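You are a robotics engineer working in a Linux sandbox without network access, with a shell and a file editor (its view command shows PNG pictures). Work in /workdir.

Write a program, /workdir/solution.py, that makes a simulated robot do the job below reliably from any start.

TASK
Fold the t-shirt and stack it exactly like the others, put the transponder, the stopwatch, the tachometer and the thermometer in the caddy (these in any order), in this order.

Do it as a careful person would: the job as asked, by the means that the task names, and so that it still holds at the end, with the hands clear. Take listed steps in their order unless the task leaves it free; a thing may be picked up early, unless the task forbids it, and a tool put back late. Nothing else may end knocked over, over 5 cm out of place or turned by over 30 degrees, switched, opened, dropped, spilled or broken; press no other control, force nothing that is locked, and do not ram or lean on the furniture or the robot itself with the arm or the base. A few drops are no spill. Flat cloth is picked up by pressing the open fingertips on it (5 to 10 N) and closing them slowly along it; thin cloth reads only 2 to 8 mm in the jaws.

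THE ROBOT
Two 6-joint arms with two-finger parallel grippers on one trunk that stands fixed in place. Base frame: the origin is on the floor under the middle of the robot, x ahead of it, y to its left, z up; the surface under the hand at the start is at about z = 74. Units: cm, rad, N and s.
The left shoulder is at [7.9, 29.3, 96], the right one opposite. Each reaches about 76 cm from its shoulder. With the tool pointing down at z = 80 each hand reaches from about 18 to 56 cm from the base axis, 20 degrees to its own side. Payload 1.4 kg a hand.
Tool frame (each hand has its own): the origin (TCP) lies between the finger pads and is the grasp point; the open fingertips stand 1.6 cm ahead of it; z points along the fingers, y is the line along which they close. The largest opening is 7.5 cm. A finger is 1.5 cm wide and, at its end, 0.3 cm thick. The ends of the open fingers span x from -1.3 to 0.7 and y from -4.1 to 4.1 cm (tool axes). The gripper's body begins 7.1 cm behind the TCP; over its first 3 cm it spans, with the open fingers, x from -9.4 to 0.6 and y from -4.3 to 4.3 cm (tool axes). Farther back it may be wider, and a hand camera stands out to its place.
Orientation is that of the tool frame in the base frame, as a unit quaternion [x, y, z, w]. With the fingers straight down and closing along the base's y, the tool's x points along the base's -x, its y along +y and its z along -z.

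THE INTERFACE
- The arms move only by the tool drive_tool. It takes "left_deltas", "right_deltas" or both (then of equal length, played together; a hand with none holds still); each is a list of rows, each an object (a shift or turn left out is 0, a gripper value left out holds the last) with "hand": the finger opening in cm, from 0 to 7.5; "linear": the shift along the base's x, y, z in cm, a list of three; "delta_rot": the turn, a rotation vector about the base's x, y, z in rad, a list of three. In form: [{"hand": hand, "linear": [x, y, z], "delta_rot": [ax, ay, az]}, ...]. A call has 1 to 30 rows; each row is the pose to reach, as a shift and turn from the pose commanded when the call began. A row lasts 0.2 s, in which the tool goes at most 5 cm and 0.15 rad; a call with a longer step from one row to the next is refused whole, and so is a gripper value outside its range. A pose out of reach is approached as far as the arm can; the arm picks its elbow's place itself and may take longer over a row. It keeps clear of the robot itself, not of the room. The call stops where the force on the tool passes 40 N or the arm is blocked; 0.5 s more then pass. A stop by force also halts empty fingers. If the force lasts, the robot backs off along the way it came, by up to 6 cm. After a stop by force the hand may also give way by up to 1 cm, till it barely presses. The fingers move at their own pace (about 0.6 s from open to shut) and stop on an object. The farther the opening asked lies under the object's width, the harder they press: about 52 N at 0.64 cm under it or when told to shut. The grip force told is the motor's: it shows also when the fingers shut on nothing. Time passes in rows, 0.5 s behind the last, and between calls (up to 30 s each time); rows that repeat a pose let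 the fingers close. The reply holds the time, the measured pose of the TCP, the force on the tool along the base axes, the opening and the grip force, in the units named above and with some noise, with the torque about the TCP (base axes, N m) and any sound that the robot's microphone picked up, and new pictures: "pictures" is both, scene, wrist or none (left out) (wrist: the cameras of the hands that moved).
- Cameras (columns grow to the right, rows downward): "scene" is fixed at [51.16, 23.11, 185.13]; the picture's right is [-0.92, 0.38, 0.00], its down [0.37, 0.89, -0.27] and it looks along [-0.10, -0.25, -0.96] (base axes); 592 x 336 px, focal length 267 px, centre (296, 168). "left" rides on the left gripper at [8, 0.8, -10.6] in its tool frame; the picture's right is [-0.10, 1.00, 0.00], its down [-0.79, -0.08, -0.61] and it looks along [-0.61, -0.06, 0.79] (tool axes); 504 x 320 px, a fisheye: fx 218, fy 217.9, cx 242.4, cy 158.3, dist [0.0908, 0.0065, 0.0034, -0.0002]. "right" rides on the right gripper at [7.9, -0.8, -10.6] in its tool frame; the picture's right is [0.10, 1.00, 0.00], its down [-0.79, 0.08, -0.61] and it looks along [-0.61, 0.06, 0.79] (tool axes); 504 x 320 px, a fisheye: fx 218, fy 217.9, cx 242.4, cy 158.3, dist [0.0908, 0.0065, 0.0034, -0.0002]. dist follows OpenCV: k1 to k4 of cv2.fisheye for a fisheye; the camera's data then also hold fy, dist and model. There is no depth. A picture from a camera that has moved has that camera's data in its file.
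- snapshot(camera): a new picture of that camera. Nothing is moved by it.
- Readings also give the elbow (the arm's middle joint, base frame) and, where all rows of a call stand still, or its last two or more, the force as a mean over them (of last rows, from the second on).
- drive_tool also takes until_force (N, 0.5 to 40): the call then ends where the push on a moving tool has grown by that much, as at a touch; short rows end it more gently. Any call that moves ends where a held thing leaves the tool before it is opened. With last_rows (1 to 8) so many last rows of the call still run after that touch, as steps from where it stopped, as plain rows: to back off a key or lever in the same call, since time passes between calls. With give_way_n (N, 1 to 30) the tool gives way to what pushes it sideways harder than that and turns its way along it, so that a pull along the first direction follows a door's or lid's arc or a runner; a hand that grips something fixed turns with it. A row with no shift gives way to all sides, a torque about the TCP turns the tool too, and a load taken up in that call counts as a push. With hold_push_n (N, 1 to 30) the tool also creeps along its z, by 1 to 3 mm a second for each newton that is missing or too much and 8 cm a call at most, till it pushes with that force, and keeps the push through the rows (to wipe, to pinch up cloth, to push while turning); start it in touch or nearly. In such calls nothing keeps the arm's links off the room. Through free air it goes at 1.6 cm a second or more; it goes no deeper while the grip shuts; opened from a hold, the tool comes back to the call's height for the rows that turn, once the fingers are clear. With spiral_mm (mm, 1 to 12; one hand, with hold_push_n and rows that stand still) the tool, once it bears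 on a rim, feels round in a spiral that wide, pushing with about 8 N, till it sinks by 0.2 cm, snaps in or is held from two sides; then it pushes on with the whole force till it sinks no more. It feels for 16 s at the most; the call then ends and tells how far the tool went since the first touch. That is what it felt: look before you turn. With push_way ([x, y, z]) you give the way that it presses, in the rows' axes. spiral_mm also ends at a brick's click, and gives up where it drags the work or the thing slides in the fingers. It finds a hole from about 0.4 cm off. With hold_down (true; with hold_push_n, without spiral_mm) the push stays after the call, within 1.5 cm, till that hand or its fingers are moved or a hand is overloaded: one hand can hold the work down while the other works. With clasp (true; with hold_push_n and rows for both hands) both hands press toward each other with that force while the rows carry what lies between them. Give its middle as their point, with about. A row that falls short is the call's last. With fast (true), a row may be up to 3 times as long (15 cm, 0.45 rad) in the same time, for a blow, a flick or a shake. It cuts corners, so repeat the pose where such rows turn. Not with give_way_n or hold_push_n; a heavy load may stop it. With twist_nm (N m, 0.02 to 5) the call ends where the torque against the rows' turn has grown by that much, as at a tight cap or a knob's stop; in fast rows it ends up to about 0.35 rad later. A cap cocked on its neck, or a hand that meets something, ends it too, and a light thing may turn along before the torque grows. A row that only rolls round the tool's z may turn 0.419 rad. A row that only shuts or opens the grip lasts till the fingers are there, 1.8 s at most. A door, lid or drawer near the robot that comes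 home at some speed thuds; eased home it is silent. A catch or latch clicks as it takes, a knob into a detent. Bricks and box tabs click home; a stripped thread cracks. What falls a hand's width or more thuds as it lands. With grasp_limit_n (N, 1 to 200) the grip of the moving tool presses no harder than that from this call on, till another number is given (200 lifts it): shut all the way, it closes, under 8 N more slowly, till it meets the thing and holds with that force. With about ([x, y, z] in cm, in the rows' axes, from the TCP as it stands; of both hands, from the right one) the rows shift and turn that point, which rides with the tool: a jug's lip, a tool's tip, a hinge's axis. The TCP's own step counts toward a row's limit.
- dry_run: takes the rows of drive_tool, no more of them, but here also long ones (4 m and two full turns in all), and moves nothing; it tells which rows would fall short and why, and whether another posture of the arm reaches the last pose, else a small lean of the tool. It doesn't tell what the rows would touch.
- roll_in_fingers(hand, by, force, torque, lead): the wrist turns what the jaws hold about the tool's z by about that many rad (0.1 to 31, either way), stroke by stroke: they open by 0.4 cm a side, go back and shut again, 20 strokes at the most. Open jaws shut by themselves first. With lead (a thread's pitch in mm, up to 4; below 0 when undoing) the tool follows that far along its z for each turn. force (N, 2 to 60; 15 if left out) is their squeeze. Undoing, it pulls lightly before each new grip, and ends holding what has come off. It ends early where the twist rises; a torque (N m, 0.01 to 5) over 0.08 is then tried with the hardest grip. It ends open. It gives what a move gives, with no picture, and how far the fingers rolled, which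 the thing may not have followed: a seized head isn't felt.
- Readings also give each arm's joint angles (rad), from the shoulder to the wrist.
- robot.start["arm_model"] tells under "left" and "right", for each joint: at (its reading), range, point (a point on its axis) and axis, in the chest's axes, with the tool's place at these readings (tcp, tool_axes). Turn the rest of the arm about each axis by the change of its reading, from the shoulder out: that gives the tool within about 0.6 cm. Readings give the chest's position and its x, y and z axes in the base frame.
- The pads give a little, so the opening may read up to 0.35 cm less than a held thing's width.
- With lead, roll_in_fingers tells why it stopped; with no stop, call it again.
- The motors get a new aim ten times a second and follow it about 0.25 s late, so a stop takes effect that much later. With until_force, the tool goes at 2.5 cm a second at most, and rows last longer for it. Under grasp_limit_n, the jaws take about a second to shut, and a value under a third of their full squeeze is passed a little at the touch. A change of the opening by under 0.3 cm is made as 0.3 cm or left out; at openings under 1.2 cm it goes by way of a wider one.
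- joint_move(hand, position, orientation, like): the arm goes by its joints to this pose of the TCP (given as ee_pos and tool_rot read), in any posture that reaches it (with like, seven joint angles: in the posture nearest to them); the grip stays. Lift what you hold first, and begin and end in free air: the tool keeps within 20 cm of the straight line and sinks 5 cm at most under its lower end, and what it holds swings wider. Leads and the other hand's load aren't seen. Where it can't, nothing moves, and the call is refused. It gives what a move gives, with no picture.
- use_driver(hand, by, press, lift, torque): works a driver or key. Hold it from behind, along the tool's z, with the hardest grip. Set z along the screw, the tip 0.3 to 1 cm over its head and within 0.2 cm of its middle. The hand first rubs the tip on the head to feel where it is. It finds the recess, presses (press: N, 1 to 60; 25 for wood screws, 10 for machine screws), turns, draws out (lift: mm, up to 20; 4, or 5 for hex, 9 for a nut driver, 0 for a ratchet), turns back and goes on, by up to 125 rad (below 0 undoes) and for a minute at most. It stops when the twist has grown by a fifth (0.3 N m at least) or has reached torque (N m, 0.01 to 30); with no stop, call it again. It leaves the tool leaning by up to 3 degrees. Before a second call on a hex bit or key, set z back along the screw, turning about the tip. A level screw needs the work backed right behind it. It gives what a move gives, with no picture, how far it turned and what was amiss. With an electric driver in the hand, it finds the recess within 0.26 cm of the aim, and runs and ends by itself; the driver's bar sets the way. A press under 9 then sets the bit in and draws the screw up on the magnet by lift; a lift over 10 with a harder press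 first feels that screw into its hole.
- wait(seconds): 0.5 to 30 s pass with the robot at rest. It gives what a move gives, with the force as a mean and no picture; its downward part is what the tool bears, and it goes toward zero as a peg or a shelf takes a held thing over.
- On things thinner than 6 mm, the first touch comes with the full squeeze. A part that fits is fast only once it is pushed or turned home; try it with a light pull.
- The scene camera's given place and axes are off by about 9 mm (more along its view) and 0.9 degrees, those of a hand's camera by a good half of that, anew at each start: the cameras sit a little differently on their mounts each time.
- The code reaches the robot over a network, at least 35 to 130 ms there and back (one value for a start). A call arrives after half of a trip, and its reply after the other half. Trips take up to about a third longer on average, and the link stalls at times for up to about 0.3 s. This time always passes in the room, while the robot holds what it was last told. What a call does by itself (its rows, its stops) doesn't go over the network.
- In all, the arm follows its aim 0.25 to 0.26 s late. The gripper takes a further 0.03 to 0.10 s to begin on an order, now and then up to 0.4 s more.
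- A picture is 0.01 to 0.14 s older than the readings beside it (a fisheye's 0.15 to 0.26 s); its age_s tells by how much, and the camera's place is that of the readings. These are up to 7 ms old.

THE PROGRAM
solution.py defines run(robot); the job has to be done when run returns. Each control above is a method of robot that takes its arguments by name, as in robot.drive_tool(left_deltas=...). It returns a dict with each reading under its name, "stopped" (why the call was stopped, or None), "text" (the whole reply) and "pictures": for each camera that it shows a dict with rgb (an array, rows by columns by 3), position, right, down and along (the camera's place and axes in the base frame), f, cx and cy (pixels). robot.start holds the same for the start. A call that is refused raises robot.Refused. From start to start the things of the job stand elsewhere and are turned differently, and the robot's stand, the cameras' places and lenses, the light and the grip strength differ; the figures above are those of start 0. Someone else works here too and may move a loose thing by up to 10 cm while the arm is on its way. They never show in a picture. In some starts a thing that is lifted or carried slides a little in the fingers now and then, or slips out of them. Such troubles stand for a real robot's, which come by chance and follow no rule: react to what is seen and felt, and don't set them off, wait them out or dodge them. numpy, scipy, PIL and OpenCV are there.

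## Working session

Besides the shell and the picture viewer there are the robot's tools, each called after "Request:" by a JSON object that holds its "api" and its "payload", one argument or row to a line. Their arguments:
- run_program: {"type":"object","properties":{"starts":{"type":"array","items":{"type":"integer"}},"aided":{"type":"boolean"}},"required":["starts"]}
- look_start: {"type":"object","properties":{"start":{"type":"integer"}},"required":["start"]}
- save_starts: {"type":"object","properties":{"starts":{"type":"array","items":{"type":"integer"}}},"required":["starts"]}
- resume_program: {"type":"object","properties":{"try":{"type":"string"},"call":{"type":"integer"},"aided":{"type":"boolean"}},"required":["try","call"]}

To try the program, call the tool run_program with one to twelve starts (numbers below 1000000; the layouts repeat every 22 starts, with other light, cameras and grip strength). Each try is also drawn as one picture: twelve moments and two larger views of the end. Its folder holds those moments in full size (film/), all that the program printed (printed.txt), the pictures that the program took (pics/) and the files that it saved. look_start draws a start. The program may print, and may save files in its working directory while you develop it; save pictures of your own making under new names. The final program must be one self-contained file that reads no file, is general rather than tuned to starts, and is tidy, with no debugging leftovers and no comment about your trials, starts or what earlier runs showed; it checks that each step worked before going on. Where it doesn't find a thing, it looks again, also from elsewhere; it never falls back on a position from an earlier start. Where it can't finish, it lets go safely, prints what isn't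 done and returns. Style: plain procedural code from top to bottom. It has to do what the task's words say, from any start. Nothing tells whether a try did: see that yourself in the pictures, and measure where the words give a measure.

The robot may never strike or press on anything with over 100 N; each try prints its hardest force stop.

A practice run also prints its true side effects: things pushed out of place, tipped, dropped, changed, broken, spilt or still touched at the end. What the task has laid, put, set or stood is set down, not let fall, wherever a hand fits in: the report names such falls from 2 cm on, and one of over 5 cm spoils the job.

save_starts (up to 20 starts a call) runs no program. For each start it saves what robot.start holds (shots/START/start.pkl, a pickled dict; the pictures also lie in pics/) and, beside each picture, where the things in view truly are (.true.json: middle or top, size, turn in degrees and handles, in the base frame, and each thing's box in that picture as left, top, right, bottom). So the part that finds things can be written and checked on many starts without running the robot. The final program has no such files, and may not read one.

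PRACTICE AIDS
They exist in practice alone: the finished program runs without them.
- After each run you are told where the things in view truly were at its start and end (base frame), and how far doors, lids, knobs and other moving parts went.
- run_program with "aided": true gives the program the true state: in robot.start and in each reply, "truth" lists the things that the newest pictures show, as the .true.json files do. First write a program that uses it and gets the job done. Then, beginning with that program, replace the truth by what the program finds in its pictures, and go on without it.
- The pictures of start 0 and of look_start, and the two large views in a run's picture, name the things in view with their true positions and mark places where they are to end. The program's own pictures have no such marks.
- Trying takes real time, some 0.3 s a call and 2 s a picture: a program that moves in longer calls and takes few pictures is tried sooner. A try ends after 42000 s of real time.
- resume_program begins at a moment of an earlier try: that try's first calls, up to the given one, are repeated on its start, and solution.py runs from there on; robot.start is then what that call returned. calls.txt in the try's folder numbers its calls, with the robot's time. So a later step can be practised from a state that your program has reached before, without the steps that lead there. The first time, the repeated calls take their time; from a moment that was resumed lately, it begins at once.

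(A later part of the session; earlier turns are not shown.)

```bash
cd /workdir && cat src/h_spread.py
```

```text
# ---------------------------------------------------------------- spreading the shirt

HANG_Z = 135.0
CHEST_X = 43.0
# Where the flat shirt is gripped, an outside point that lies nearest to that place, and the middle of the rim that shows it.
GRIPS = {"hem corner": [(13.9, 2.0), (21.0, -5.0), HEM_CORNER], "hem fold": [(9.8, 2.8), (9.8, -1.0), HEM_CORNER],
         "sleeve": [(21.0, 36.2), (25.0, 42.5), CUFF_TOP], "shoulder": [(17.0, 38.8), (19.5, 43.0), (3, 45)],
         "shoulder fold": [(11.2, 41.6), (12.9, 45.5), (3, 45)]}


def watch_pose(rig, side):
    return pose_at(side, [33, rig["middle"] + 23 * SIGN[side], 98], -0.7 * SIGN[side], 0.9)


def hanging_length(picture, top):
    """How far the cloth in a hand's picture hangs down below the point top."""
    mask = morph(colour_mask(cv2.blur(balanced(picture), (3, 3)), "cloth"), cv2.MORPH_OPEN, 1)
    eye, forward, lengths = picture["position"], unit((top - picture["position"]) * [1, 1, 0]), [25]
    for patch in patches(mask, 60):
        d = rays(picture, pixels_of(patch))
        points = eye + d * ((top - eye) @ forward / np.maximum(d @ forward, 0.01))[:, None]
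        if np.median(np.linalg.norm(points[:, :2] - top[:2], axis=1)) < 11:
            lengths.append(top[2] - points[:, 2].min())
    return min(max(lengths), 54)


def corners_of(rig, mask):
    """Places where the cloth's edge juts out, and how sharply; far ones count more, as they hung free when it was laid."""
    outline, corners = outline_of(mask), []
    fullness = cv2.filter2D(mask.astype(np.float32), -1, disc(5 / CELL) / disc(5 / CELL).sum())
    score = (0.004 * np.minimum(outline[:, 0], 62) - np.maximum(value_at(fullness, outline), 0.25)
             + 0.01 * np.minimum(np.linalg.norm(outline - PLAN[mask].mean(0), axis=1), 14)
             - 0.1 * np.maximum(4 - table_gaps(rig, outline), 0))
    for point, _ in rig["failed grips"][-6:]:
        score[np.linalg.norm(outline - point[:2], axis=1) < 6] -= 0.15
    for _ in range(6):
        corners.append((outline[score.argmax()], score.max()))
        score[np.linalg.norm(outline - corners[-1][0], axis=1) < 7] -= 1
    return corners


def pick_up_corner(rig, mask):
    """One hand takes a corner of the heap. Gives that hand, or None."""
    for corner, _ in corners_of(rig, mask):
        spot = edge_spot(rig, mask, corner, HEAP)
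        plans = {s: plan_pinch(rig, {s: spot}, HEAP) for s in SIDES}
        side = min(SIDES, key=lambda s: plans[s][1])
        if plans[side][1] < 2:
            break
    return side if pinch(rig, {side: spot}, plans[side][0], HEAP) else None


def take_far_end(rig, holder):
    """The holder hangs the shirt up and trails its end over the table, where the other hand takes it.

    Gives the length of cloth between the hands, or None."""
    taker = OTHER[holder]
    top, away = np.array([47, rig["middle"] + 7 * SIGN[taker], HANG_Z]), np.array([0, SIGN[holder], 0])
    rising = at_height((rig["aim"][holder][0] * 2 + top) / 3, max(rig["aim"][holder][0][2], TABLE + 26))
    drive(rig, stage({holder: pose_at(holder, rising), taker: parked(rig, taker)}),
          stage({holder: pose_at(holder, top), taker: watch_pose(rig, taker)}, {taker: 7}, hold=2))
    if holding(rig) != [holder]:
        return None
    length = hanging_length(take_picture(rig, taker), fingertip(measured(rig, holder)))
    note("LENGTH", round(length, 1), brief())
    end = at_height(top + 30 * away, TABLE + max(length - 19, 8))
    drive(rig, stage({holder: pose_at(holder, at_height(top + away, TABLE + length + 2))}),
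          stage({holder: pose_at(holder, end, -0.8 * SIGN[holder])}, step=4))
    mask = shirt_mask(rig, take_picture(rig, "scene"))[0]
    if mask is None or holding(rig) != [holder]:
        return None
    spots = {taker: edge_spot(rig, mask, end - 200 * away, HEAP)}
    return length - 2.5 if pinch(rig, spots, plan_pinch(rig, spots, HEAP)[0], HEAP) else None


def trailing(drop):
    """How a hand trails so much hanging cloth onto the table: rows of way still to go, height, lean ahead and pace."""
    top = min(drop + 15, 53)
    return np.array([(drop + 13, top, 0, 3), (drop + 10, top - 4, 0, 3.5), (drop + 4.5, drop + 1, 0, 4.4),
                     (drop / 2 + 0.5, drop / 2, 0.2, 4.4), (5, 5.5, 0.45, 4), (0, 2.2, 0.6, 2)])


def doubling(width):
    """Likewise for a shirt held by a fold line: its low side is trailed backward, and this width is laid over that."""
    turning = 1.7 * width - 9.6
    return np.array([(turning - 31, width + 20, 0, 2.5), (turning - 27, width + 16, 0, 2), (turning - 12, width + 2.5, 0, 3.3),
                     (turning - 2, width - 0.8, 0, 3), (turning, width - 1.5, 0, 0.8), (width - 4, width - 3, 0.1, 3),
                     (8, 5, 0.3, 3.3), (0, 2.5, 0.4, 1.8)])


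def lay_out(ends, profiles, travel, yaws, final_yaws):
    """The path on which the hands follow their profiles, till the fingertips are at their ends."""
    path = [{} for _ in profiles["left"]]
    for s in SIDES:
        for i, (back, height, lead, _) in enumerate(profiles[s]):
            point = at_height(ends[s], TABLE + height) - back * level(travel)
            point[0] = np.clip(point[0], NEAREST_X, 73.5 - 1.5 * i)
            path[i][s] = held(point, yaws[s] if height > 6 else final_yaws[s], travel, lead)
    return path


def open_up(rig, holder):
    """From a hold in one hand: takes the shirt by two far ends, pulls it open and lays it down."""
    for last in (False, False, True):
        span = take_far_end(rig, holder)
        if span is None:
            return put_down(rig)
        taker = OTHER[holder]
        lifted = {taker: held([47, rig["middle"] + (span - 25) * SIGN[taker], TABLE + 32], -SIGN[taker]),
                  holder: held([47, rig["middle"] + 21 * SIGN[holder], TABLE + 32], -SIGN[holder])}
        if span > 43 or last:
            break
        glide(rig, [lifted], 4.8)
        let_go(rig, {holder: [0, 6 * SIGN[holder], 0]})
        holder = taker
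    yaws = {s: -1.2 * SIGN[s] for s in SIDES}
    paths = [lay_out({s: [27, rig["middle"] + SIGN[s] * width / 2] for s in SIDES}, dict.fromkeys(SIDES, trailing(24)),
                     np.pi, yaws, yaws) for width in (span, min(span, 43))]
    if glide(rig, [lifted] + paths[0][1:4] + paths[1][4:], 4.4):
        return let_go(rig, dict.fromkeys(SIDES, 5 * level(np.pi)))
    return put_down(rig)


def awkwardness(rig, frame):
    """How badly a flat shirt lies with its collar to the left: askew, too near or far, or with no room to be gripped."""
    fingers = placed(frame, [(-9.8, -2.4), (9.8, -2.4), (-13.2, 46.4), (13.2, 46.4), (17.6, -1.7)])
    crowding = np.append(np.maximum(2 - table_gaps(rig, placed(frame, SHIRT_RIM[0][::4])), 0) / 2,
                         np.maximum(3.2 - table_gaps(rig, fingers), 0))
    return (crowding ** 2).sum() + 40 * frame[2] ** 2 + 0.1 * (placed(frame, [0, 36])[0] - CHEST_X) ** 2


def best_place(rig):
    """The frame in which the flat shirt lies best."""
    frames = [np.append([CHEST_X + x, rig["middle"] + y] - placed([0, 0, angle], [0, 36]) * [1, 0.62], angle)
              for x in (0, 2, 4) for y in sorted(np.arange(-6, 6.1, 0.5), key=abs) for angle in 0.06 * np.arange(-4, 5)]
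    return min(frames, key=lambda frame: awkwardness(rig, frame))


def choose_lay(rig, lays):
    """The lay that costs least, the arms' strain included, with its twist and the axes for its pinch; or None."""
    best = {"cost": 9}
    for lay in sorted(lays, key=lambda lay: lay["cost"])[:8]:
        spots, ends = lay["spots"], lay["ends"]
        twist = wrapped(angle_of(ends["left"] - ends["right"]) - angle_of(spots["left"][0] - spots["right"][0]))
        crossing = sum(max(-SIGN[s] * bearing(s, spots[s][0]) - 1.15, 0) for s in SIDES)
        cost = lay["cost"] + 0.1 * twist ** 2 + 20 * max(abs(twist) - 2.1, 0) + 4 * crossing
        if cost < best["cost"]:
            plan, strain = plan_pinch(rig, spots, SHEET, dict.fromkeys(SIDES, twist))
            note("OPTION", lay["name"], lay["over"], round(cost, 2), "twist", round(twist, 2), "travel", round(lay["travel"], 2), "plan", round(strain, 2))
            if strain < 3.5 and cost + 0.6 * strain < best["cost"]:
                best = dict(lay, cost=cost + 0.6 * strain, twist=twist, plan=plan)
    return best if "plan" in best else None


def lay_anew(rig, lay):
    """Takes the shirt at the lay's two spots, hangs it up and lays it down. True if it was held to the end."""
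    spots, plan, twist, travel = lay["spots"], lay["plan"], lay["twist"], lay["travel"]
    note("RELAY", lay["name"], lay["ends"], round(travel, 1), lay["over"])
    if not pinch(rig, spots, plan, SHEET):
        return False
    folds = lay["name"] == "fold"
    skew = {s: 0 if folds else (yaw_of(plan[s]) + twist - travel) % np.pi - np.pi / 2 for s in SIDES}
    yaws = {s: yaw_of(plan[s]) + twist - skew[s] for s in SIDES}
    path = lay_out(lay["ends"], lay["profiles"], travel, yaws, {s: yaws[s] + skew[s] * (1 - 2 * lay["over"]) for s in SIDES})
    start, top = (np.mean([points[s][0] for s in SIDES], 0) for points in (spots, path[0]))
    lift = []
    for share, height in ((0.02, 0.15), (0.3, 0.5), (0.75, 0.95)):
        arms = {s: (1 - height) * turn(share * twist * UP) @ (spots[s][0] - start)
                + height * turn((share - 1) * twist * UP) @ (path[0][s][0] - top) for s in SIDES}
        lift.append({s: held(start + [share, share, height] * (top - start) + arms[s],
                             yaw_of(plan[s]) + share * (twist - skew[s])) for s in SIDES})
    if not glide(rig, lift + path, (4, 4.8, 4.8, *lay["profiles"]["left"][:, 3])):
        put_down(rig)
        return False
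    note("LANDED", {s: true_tip(rig, s) - path[-1][s][0] for s in spots}, folds and peek(rig))
    line = at_height(unit(lay["ends"]["left"] - lay["ends"]["right"]), 0)
    let_go(rig, {s: 3 * SIGN[s] * line if folds else 5.5 * level(travel) for s in SIDES})
    return True


def grip_on(rig, mask, frame, name, side):
    """A grip on one side of the shirt: its spot, its place on the flat shirt, and the doubt that the cloth lies cleanly."""
    place, target, centre = np.array(GRIPS[name]) * [side, 1]
    local, misfit = fit_stretch(mask, centre, 10.5, frame)
    local = local if misfit < 0.24 else frame
    spot = edge_spot(rig, mask, placed(local, target), SHEET)
    off = seen_from(local, spot[0]) - place
    return {"spot": spot, "place": place + np.clip(off, -5, 5), "frame": local,
            "doubt": min(10 * max(misfit - 0.14, 0) + 0.3 * max(np.linalg.norm(off) - 1.5, 0), 4)}


def lay_by(name, cost, grips, goal, mirror, travel, profile):
    """A lay that brings the left and the right hand's grips, pulled taut, to their places in the goal frame."""
    places = [grip["place"] * [mirror, 1] for grip in grips]
    ends, apart = placed(goal, places), np.linalg.norm(grips[0]["spot"][0] - grips[1]["spot"][0])
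    length = np.linalg.norm(ends[0] - ends[1])
    span = max(np.clip(apart + 3, length - 3.7, length + 0.3), apart)
    return {"name": name, "cost": cost, "travel": travel, "over": mirror < 0,
            "spots": {s: grip["spot"] for s, grip in zip(SIDES, grips)},
            "ends": {s: ends.mean(0) + SIGN[s] * span / 2 * unit(ends[0] - ends[1]) for s in SIDES},
            "profiles": {s: profile(abs(u), v) for s, (u, v) in zip(SIDES, places)}}


def shortfall(a, b):
    """How much nearer two grips lie to each other than on the flat shirt, beyond what a wrinkle explains."""
    return max(np.linalg.norm(a["place"] - b["place"]) - np.linalg.norm(a["spot"][0] - b["spot"][0]) - 3, 0)


def lays_by_shape(rig, mask, frame, face_up, done):
    """The ways to lay a shirt whose shape is known; each costs about the number of lays that it leaves to do."""
    grips = {(name, side): grip_on(rig, mask, frame, name, side) for name in GRIPS for side in (1, -1)}
    sideways, lengthways, lays = rig["place"], np.array([66, rig["middle"] + 2, np.pi / 2]), []
    neck_doubt = min(grips["shoulder fold", side]["doubt"] for side in (1, -1))
    for side in (1, -1):
        ends = [grips["shoulder fold", side], grips["hem fold", side]]
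        if face_up and value_at(mask, placed(ends[0]["frame"], [15 * side, 37])):
            astray = abs(side * ends[0]["place"][0] - GRIPS["shoulder fold"][0][0]) + abs(side * ends[1]["place"][0] - GRIPS["hem fold"][0][0])
            cost = (0.6 + 1.5 * (ends[0]["doubt"] + ends[1]["doubt"]) + 0.8 * shortfall(*ends) + max(astray - 0.8, 0)
                    + 0.3 * (grips["hem corner", -side]["doubt"] + grips["shoulder fold", -side]["doubt"])
                    + 0.1 * grips["sleeve", side]["doubt"] + BIAS * side)
            lays.append(lay_by("fold", cost, ends, sideways, 1, sideways[2] + np.pi * (side < 0), lambda u, v: doubling(2 * u)))
        ends = [grips["shoulder" if grips["shoulder", side]["doubt"] < 1 else "sleeve", side], grips["hem corner", side]]
        cost = (3 - (face_up == (side < 0)) + 0.1 * ends[0]["doubt"] + 0.5 * ends[1]["doubt"] ** 2 + 0.1 * shortfall(*ends)
                + (side < 0) * (0.5 * done[-3:].count(("side", False)) + face_up * min(neck_doubt, 1.3)))
        lays.append(lay_by("side", cost, ends, sideways, -side, sideways[2] + np.pi, lambda u, v: trailing(16.5 + u)))
        for name, extra, weight in (("shoulder fold", 0, 0.9), ("sleeve", 1.3, 0.2)):
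            ends = [grips[name, side], grips[name, -side]]
            cost = 3.8 - (face_up == (side > 0)) + extra + weight * (ends[0]["doubt"] + ends[1]["doubt"])
            cost += sum(last[0] == "top" for last in done[-2:])
            lays.append(lay_by("top", cost, ends, lengthways, side, np.pi, lambda u, v: trailing(v)))
    note("CLEAN", {name: [round(grips[name, side]["doubt"], 1) for side in (1, -1)] for name in GRIPS})
    return lays


def lays_by_corners(rig, mask):
    """The ways to lay the half open shirt by two corners that may be the ends of one of its sides."""
    lays = []
    for (a, sharp_a), (b, sharp_b) in itertools.combinations(corners_of(rig, mask), 2):
        spots = dict(zip(SIDES, (edge_spot(rig, mask, point, SHEET) for point in sorted((a, b), key=lambda p: -p[1]))))
        span = np.linalg.norm(spots["left"][0] - spots["right"][0])
        if 24 < span < 42:
            lays.append({"name": "guess", "cost": -1 - 10 * (sharp_a + sharp_b) + 0.08 * abs(span - 34), "spots": spots,
                         "ends": {s: np.array([26, rig["middle"] + SIGN[s] * span / 2]) for s in SIDES},
                         "profiles": dict.fromkeys(SIDES, trailing(34)), "travel": np.pi, "over": False})
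    return lays
```

```bash
cd /workdir && cat src/a_arm.py src/b_move.py
```

```text
import itertools
import re

import numpy as np
import cv2
from scipy import ndimage, optimize, spatial
from scipy.spatial.transform import Rotation

TABLE = 74.0
SIDES = ("left", "right")
SIGN = {"left": 1.0, "right": -1.0}
OTHER = {"left": "right", "right": "left"}
UP = np.array([0.0, 0.0, 1.0])

# ---------------------------------------------------------------- arm geometry

ARM_BASE = {"left": np.array([6.0, 30.0, 96.0]), "right": np.array([6.0, -30.0, 96.0])}
UPPER_ARM, FOREARM, FOREARM_BEND, WRIST_LINK = 26.4, 25.23, 0.2402, 7.4
TOOL_OFFSET = np.array([4.39, 0.0, 16.64])
JOINT_LOW = np.array([-2.5, -1.53, 0.42, -1.535, -1.53, -2.059])
JOINT_HIGH = np.array([2.5, 2.05, 3.05, 1.535, 1.53, 2.059])
ROLL_LIMIT = 1.96


def unit(v):
    v = np.asarray(v, float)
    return v / max(np.linalg.norm(v), 1e-9)


def turn(vector):
    return cv2.Rodrigues(np.asarray(vector, float))[0]


def arm_chain(side, q):
    """Shoulder, elbow, wrist, wrist centre and TCP, and the tool's axes, for six joint angles."""
    out = np.array([np.cos(q[0]), np.sin(q[0]), 0.0])
    across = np.array([-out[1], out[0], 0.0])
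    shoulder = ARM_BASE[side] + 2.0 * out
    elbow = shoulder + UPPER_ARM * (np.sin(q[1]) * out + np.cos(q[1]) * UP)
    bend = q[1] + q[2] - FOREARM_BEND
    wrist = elbow + FOREARM * (np.sin(bend) * out + np.cos(bend) * UP)
    pitch = q[1] + q[2] + q[3]
    link = np.sin(pitch) * out + np.cos(pitch) * UP
    centre = wrist + WRIST_LINK * link
    z = np.cos(q[4]) * link + np.sin(q[4]) * across
    x, y = np.cos(pitch) * out - np.sin(pitch) * UP, np.cos(q[4]) * across - np.sin(q[4]) * link
    axes = np.array([x, y, z]).T @ turn(q[5] * UP)
    return np.array([shoulder, elbow, wrist, centre, centre + axes @ TOOL_OFFSET]), axes


def joints_for(side, position, axes):
    """Joint angles for a tool pose and their margin to the limits (below 0: out of reach)."""
    centre = position - axes @ TOOL_OFFSET - ARM_BASE[side]
    yaw = np.arctan2(centre[1], centre[0])
    out = np.array([np.cos(yaw), np.sin(yaw), 0.0])
    across = np.array([-out[1], out[0], 0.0])
    z = axes[:, 2]
    pitch = np.arctan2(z @ out, z[2]) % (2 * np.pi)
    r = centre @ out - 2.0 - WRIST_LINK * np.sin(pitch)
    h = centre[2] - WRIST_LINK * np.cos(pitch)
    cosine = (r * r + h * h - UPPER_ARM ** 2 - FOREARM ** 2) / (2 * UPPER_ARM * FOREARM)
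    bend = np.arccos(np.clip(cosine, -1, 0.99))
    lean = np.arctan2(r, h) - np.arctan2(FOREARM * np.sin(bend), UPPER_ARM + FOREARM * np.cos(bend))
    x = np.cos(pitch) * out - np.sin(pitch) * UP
    roll = np.arctan2(-axes[:, 1] @ x, axes[:, 0] @ x)
    q = np.array([yaw, lean, bend + FOREARM_BEND - 7 * max(cosine - 0.99, 0), pitch - lean - bend - FOREARM_BEND,
                  np.arcsin(np.clip(z @ across, -1, 1)), roll])
    return q, min((q - JOINT_LOW).min(), (JOINT_HIGH - q).min())


def tool_axes(yaw=0.0, tilt=0.0, heading=None):
    """Fingers down, turned by yaw about the vertical, then leaned by tilt toward heading."""
    heading = yaw if heading is None else heading
    lean = turn(tilt * np.array([np.sin(heading), -np.cos(heading), 0.0]))
    return lean @ turn(yaw * UP) @ np.diag([-1.0, 1.0, -1.0])


def bearing(side, point):
    return np.arctan2(point[1] - ARM_BASE[side][1], point[0] - ARM_BASE[side][0])


def wrapped(angle):
    return (angle + np.pi) % (2 * np.pi) - np.pi


def level(angle):
    return np.array([np.cos(angle), np.sin(angle), 0.0])


def angle_of(vector):
    return np.arctan2(vector[1], vector[0])


def leaned(side, position, axes, lean):
    """The tool's axes leaned away from the shoulder and rolled into the wrist's range, and their margin."""
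    axes = turn(lean * level(bearing(side, position) - np.pi / 2)) @ axes
    q, margin = joints_for(side, position, axes)
    for _ in range(3):
        if abs(q[5]) > ROLL_LIMIT + 0.02:
            axes = axes @ turn((np.sign(q[5]) * ROLL_LIMIT - q[5]) * UP)
            q, margin = joints_for(side, position, axes)
    return axes, margin


def within_reach(side, position, axes, margin=0.04, most=2.2):
    """The pose, with the fingers leaned only as far as the arm's reach demands."""
    position = np.asarray(position, float)
    for lean in sorted(0.12 * np.arange(-6, most / 0.12), key=abs):
        if leaned(side, position, axes, lean)[1] >= margin:
            for step in np.sign(lean) * np.array([0.06, 0.03, 0.015]) if lean else ():
                if leaned(side, position, axes, lean - step)[1] >= margin:
                    lean -= step
            return position, leaned(side, position, axes, lean)[0]
    return position, axes


def pose_at(side, position, yaw=None, tilt=0.0):
    heading = bearing(side, position)
    return within_reach(side, position, tool_axes(heading if yaw is None else yaw, tilt, heading))


# Balls that cover an arm: link (upper arm, forearm, wrist, hand), place across and along the link, and radius.
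BALLS = np.array([(0, 0, 26.6 * t, 5.5) for t in np.linspace(0, 1, 7)]
                 + [(1, 3.3 - 2 * t, 6.8 + 18.6 * t, 4.2) for t in np.linspace(0, 1, 5)]
                 + [(2, 0, 6.3, 4.2), (2, 6.3, 6.6, 3.5), (3, -0.6, -0.2, 1.6), (3, -2, -5.5, 3.9), (3, -5, -8, 4.6),
                    (3, -4, -13, 3.2), (3, 2.7, -12.9, 1.1), (3, 7.9, -12, 1.9)])
LINKS, RADII = BALLS[:, 0].astype(int), BALLS[:, 3]


def arm_balls(side, pose):
    """Centres of the balls that cover the arm and its hand in this pose."""
    q = joints_for(side, *pose)[0]
    chain = arm_chain(side, q)[0]
    along = np.diff(chain[:4], axis=0) / [[UPPER_ARM], [FOREARM], [WRIST_LINK]]
    across = along @ turn(np.pi / 2 * level(q[0] + np.pi / 2))
    return (np.vstack([chain[:3], pose[0]])[LINKS] + BALLS[:, 1:2] * np.vstack([across, pose[1][:, 0]])[LINKS]
            + BALLS[:, 2:3] * np.vstack([along, pose[1][:, 2]])[LINKS])


def arm_gaps(balls):
    """The distances between the balls of one arm and those of the other."""
    return (spatial.distance.cdist(balls["left"], balls["right"]) - RADII[:, None] - RADII).ravel()


def box_gaps(boxes, points):
    """Distances of points from upright boxes (x, y, angle, half length, half width, top); below 0 inside."""
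    boxes, points = np.array(list(boxes)), np.asarray(points)[:, :, None]
    local = (points[:, 0] - boxes[:, 0] + 1j * (points[:, 1] - boxes[:, 1])) * np.exp(-1j * boxes[:, 2])
    beyond = np.array([np.abs(local.real) - boxes[:, 3], np.abs(local.imag) - boxes[:, 4], points[:, 2] - boxes[:, 5]])
    return (np.linalg.norm(np.maximum(beyond, 0), axis=0) + np.minimum(beyond.max(0), 0)).min(1)


def room_gaps(boxes, balls):
    """The distances of an arm's balls from the boxes, of the hand from the table, and of its camera from the shoulder."""
    return np.hstack([(box_gaps(boxes, balls) - RADII)[6:], (balls[:, 2] - RADII - TABLE)[-4:],
                      np.linalg.norm(balls[-1] - balls[0]) - 7.5])



# ---------------------------------------------------------------- moving

FINGERTIP = np.array([0.2, 0.0, 1.6])
FULL_REACH, ARM_CLEARANCE, ROOM_CLEARANCE = 77.0, 3.6, 1.5
JOINT_STIFFNESS = np.repeat([8000.0, 1000.0], 3)
TOUCH_LEVEL = TABLE + 0.3


def measured(rig, side):
    reply = rig["reply"]
    return np.array(reply[side + "_ee_pos"], float), Rotation.from_quat(reply[side + "_tool_rot"]).as_matrix()


def tool_at(side, q):
    chain, axes = arm_chain(side, q)
    return chain[-1], axes


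def true_tool(side, q, fix):
    """The tool's pose at these readings, with the calibrated errors of the joints and of the arm's place allowed for."""
    position, axes = tool_at(side, q + fix[:6])
    return position + fix[12:], axes


def true_tip(rig, side):
    return fingertip(true_tool(side, joints_for(side, *measured(rig, side))[0], rig["fixes"][side]))


def aimed(rig, side, pose, force=0.0):
    """What to command so that the soft arm truly takes this pose and bears down there with that force."""
    q, margin = joints_for(side, pose[0] - rig["fixes"][side][12:], pose[1])
    if margin < -0.05:
        return pose
    heights = np.array([fingertip(tool_at(side, q + step))[2] for step in 0.01 * np.eye(7, 6)])
    give = force * (heights[:6] - heights[6]) / 0.01 / JOINT_STIFFNESS
    return tool_at(side, np.clip(q - rig["fixes"][side][:6] - give, JOINT_LOW + 0.02, JOINT_HIGH - 0.02))


def opening(rig, side):
    return rig["reply"][side + "_finger_gap"]


def turn_between(a, b):
    return Rotation.from_matrix(b @ a.T).as_rotvec()


def leg(start, goals, step):
    """Poses that take the hands together along straight lines, at most step cm at a time."""
    ends = {s: (joints_for(s, *start[s])[0], joints_for(s, *goals[s])[0]) for s in goals}
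    track = [goals]
    for _ in range(4):
        worst = max(max(np.linalg.norm(b[s][0] - a[s][0]) / step, np.linalg.norm(turn_between(a[s][1], b[s][1])) / 0.145)
                    for a, b in zip([start] + track, track) for s in goals)
        if worst <= 1 or len(track) > 40:
            break
        count = min(int(np.ceil(len(track) * worst)), 2 * len(track) + 30)
        track = [{s: within_reach(s, (1 - t) * start[s][0] + t * goals[s][0], arm_chain(s, a + t * (b - a))[1], 0.02, 0.7)
                  for s, (a, b) in ends.items()} for t in np.arange(1, count) / count] + [goals]
    return track


def rows_to(rig, start, poses, caution, split=True):
    """The rows of one short step, with the hands leaned aside where they would meet the robot or a joint would end."""
    balls = {s: arm_balls(s, pose) for s, pose in {**rig["aim"], **poses}.items()}
    if arm_gaps(balls).min() < ARM_CLEARANCE + caution - 1 or any(
            joints_for(s, *poses[s])[1] < 0.01 + 0.03 * caution
            or np.linalg.norm(turn_between(start[s][1], poses[s][1])) > 0.5
            or room_gaps([rig["boxes"]["plate"]], balls[s]).min() < 0.5 + caution
            or room_gaps([rig["boxes"]["bound"]], balls[s]).min() < -0.5 for s in poses):
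        wishes = {s: (fingertip(poses[s]), poses[s][1]) for s in poses}
        poses = arranged(rig, wishes, start, even=3, caution=caution, leeway=0.3)[0]
    moves = {s: (poses[s][0] - start[s][0], turn_between(start[s][1], poses[s][1])) for s in poses}
    pace = np.clip(min((box_gaps([rig["boxes"]["bound"]], balls[s]) - RADII).min() for s in poses) / 5, 0.3, 1)
    count = int(max(max(np.linalg.norm(shift) / 4.95, np.linalg.norm(spin) / 0.148)
                    for shift, spin in moves.values()) / pace) + 1
    rows = [start]
    for t in np.arange(1, count + 1) / count:
        row = {s: (start[s][0] + t * shift, turn(t * spin) @ start[s][1]) for s, (shift, spin) in moves.items()}
        rows += rows_to(rig, rows[-1], row, caution, False) if split and count > 1 else [row]
    return rows[1:]


def safe_rows(rig, steps, caution):
    """The rows, as poses and finger openings, that lead from the commanded poses through these steps."""
    rows, last = [(rig["aim"], {})], None
    for poses, hands in steps:
        rows += [(row, hands) for row in ([rows[-1][0]] if poses is last else rows_to(rig, rows[-1][0], poses, caution))]
        last = poses
    return rows[1:]


def as_deltas(rig, rows):
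    return {s + "_deltas": [dict({"hand": float(hands[s])} if s in hands else {},
                                 linear=(poses[s][0] - rig["aim"][s][0]).tolist(),
                                 delta_rot=turn_between(rig["aim"][s][1], poses[s][1]).tolist())
                            for poses, hands in rows] for s in rows[0][0]}


def stage(poses=None, hands=None, step=4.8, hold=0):
    """One part of a motion: poses to go to, finger openings, cm a row, and rows of rest behind it."""
    return poses or {}, hands or {}, step, hold


def drive(rig, *stages, **options):
    """Plays the stages one after the other, going on where the arm merely lags. False if it met or lost something."""
    now = {s: rig["aim"][s] for s in SIDES if any(s in part[0] or s in part[1] for part in stages)}
    steps, caution = [], 0
    for poses, hands, step, hold in stages:
        for goals in leg(now, poses, step) if poses else []:
            now = {**now, **goals}
            steps.append((now, hands))
        steps += [(now, hands)] * (hold + (not poses))
    rows, hitches = safe_rows(rig, steps, caution), 0
    while rows:
        deltas = as_deltas(rig, rows[:30])
        try:
            if caution < 3 and "fall short" in rig["robot"].dry_run(**deltas)["text"]:
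                caution += 1.5
                rows = safe_rows(rig, rows, caution)
                continue
            rig["reply"] = reply = rig["robot"].drive_tool(**deltas, **options)
        except rig["robot"].Refused:
            note("REFUSED !!", traceback.format_exc()[-300:])
            return False
        if not reply["stopped"] and "out of reach" not in reply["text"]:
            rig["aim"].update(rows[:30][-1][0])
            rows = rows[30:]
            continue
        rig["aim"].update({s: measured(rig, s) for s in now})
        rig["aim unsure"], hitches = True, hitches + 1
        last = re.search(r"row (\d+)", reply["text"])
        if not last or hitches > 3 or re.search("on something|force on the tool|left the tool", reply["text"]):
            return False
        rows = safe_rows(rig, rows[int(last[1]) - bool(reply["stopped"]):], caution + 0.7 * hitches)
    return True


def shifted(rig, sides, shift):
    """The commanded poses of these hands, shifted."""
    return {s: within_reach(s, rig["aim"][s][0] + shift, rig["aim"][s][1]) for s in sides}



def tip_pose(point, axes):
    """The pose that puts the fingertips on this point."""
    return np.asarray(point, float) - axes @ FINGERTIP, axes


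def fingertip(pose):
    return pose[0] + pose[1] @ FINGERTIP


def failed_before(rig, pose):
    """How many of the grips that have failed were made in about this pose."""
    return sum(np.linalg.norm(position - pose[0]) < 2.5 and np.linalg.norm(turn_between(axes, pose[1])) < 0.3
               for position, axes in rig["failed grips"])


def yaw_of(axes):
    return angle_of(axes[:, 1]) - np.pi / 2


def arranged(rig, wishes, seeds=None, even=0.0, square=1.0, caution=0.0, leeway=np.inf):
    """Poses with the fingertips on the wished points, turned as near to the wished axes as reach and room allow.

    even keeps both fingertips at one height, square keeps the way they close, and leeway limits the turn away from the
    seeds. Also gives what the compromise costs."""
    if leeway > 1:
        seeds = {s: within_reach(s, *tip_pose(wishes[s][0], (seeds or wishes)[s][1])) for s in wishes}
    balls, margin = {s: arm_balls(s, rig["aim"][s]) for s in SIDES}, 0.12 + 0.02 * caution

    def poses_at(x):
        return {s: tip_pose(wishes[s][0], turn(spin) @ seeds[s][1]) for s, spin in zip(wishes, x.reshape(-1, 3))}

    def strain(x):
        parts = [0.15 * x]
        for s, pose in poses_at(x).items():
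            balls[s], off = arm_balls(s, pose), pose[1] - wishes[s][1]
            q = joints_for(s, *pose)[0]
            parts += [square * off[:, 1], off[:, 2], 15 * (q - np.clip(q, JOINT_LOW + margin, JOINT_HIGH - margin)),
                      [even * off[2, 1]],
                      1.5 * np.maximum(ROOM_CLEARANCE + caution - room_gaps(rig["boxes"].values(), balls[s]), 0)]
        return np.concatenate(parts + [1.5 * np.maximum(ARM_CLEARANCE + caution - arm_gaps(balls), 0)])

    best = optimize.least_squares(strain, np.full(3 * len(wishes), 0.05), bounds=(-leeway, leeway), ftol=0.003,
                                  max_nfev=25)
    return poses_at(best.x), best.cost


def way_through(rig, path, steps):
    """Stages that take the fingertips through wished points and axes, at so many cm a row."""
    poses, stages = rig["aim"], []
    for wishes, step in zip(path, np.broadcast_to(steps, len(path))):
        beyond = {s: max(np.linalg.norm(wishes[s][0] - ARM_BASE[s]) - FULL_REACH, 0) for s in wishes}
        poses = arranged(rig, {s: (point - beyond[s] * unit(point - ARM_BASE[s]), axes)
                               for s, (point, axes) in wishes.items()}, poses)[0]
        stages.append(stage({s: aimed(rig, s, pose) for s, pose in poses.items()}, step=step))
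    return stages


def glide(rig, path, steps=4.0):
    return drive(rig, *way_through(rig, path, steps))


def free_way(rig, goals, hands=None, hold=0):
    """Stages that take empty hands to these poses: together if they keep clear so, else one after the other."""
    def clearance(order):
        now, gaps = dict(rig["aim"]), [ARM_CLEARANCE - 0.7]
        for part in order:
            for row in leg(now, part, 4.8):
                now = {**now, **row}
                gaps.append(arm_gaps({s: arm_balls(s, now[s]) for s in SIDES}).min())
        return min(gaps)

    order = [goals]
    if len(goals) > 1 and clearance(order) < ARM_CLEARANCE - 0.7:
        order = max([order] + [[{s: goals[s]}, {OTHER[s]: goals[OTHER[s]]}] for s in SIDES], key=clearance)
    return [stage(part, hands) for part in order[:-1]] + [stage(order[-1], hands, hold=hold)]



def part_hands(rig):
    """Moves the hands straight up and apart, one after the other."""
    balls = {s: arm_balls(s, measured(rig, s)) for s in SIDES}
    left, right = divmod(arm_gaps(balls).argmin(), len(BALLS))
    for s in SIDES:
        way = SIGN[s] * unit(balls["left"][left] - balls["right"][right]) + UP
        rig["reply"] = rig["robot"].drive_tool(**{s + "_deltas": [{"linear": (k * way).tolist()} for k in (1, 2, 3, 4)]})
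        rig["aim"][s], rig["aim unsure"] = measured(rig, s), True


def withdraw(rig, goals, hands=None):
    """Takes the empty hands up and to poses in free air; after a stop, their readings there tell what is commanded."""
    for _ in range(3):
        low = [s for s in goals if measured(rig, s)[0][2] < TABLE + 9]
        if low:
            drive(rig, stage(shifted(rig, low, 9 * UP), step=2.5))
        if drive(rig, *free_way(rig, goals, hands)):
            if rig.pop("aim unsure", False):
                rig["aim"] = {s: measured(rig, s) for s in SIDES}
            return
        part_hands(rig)
```

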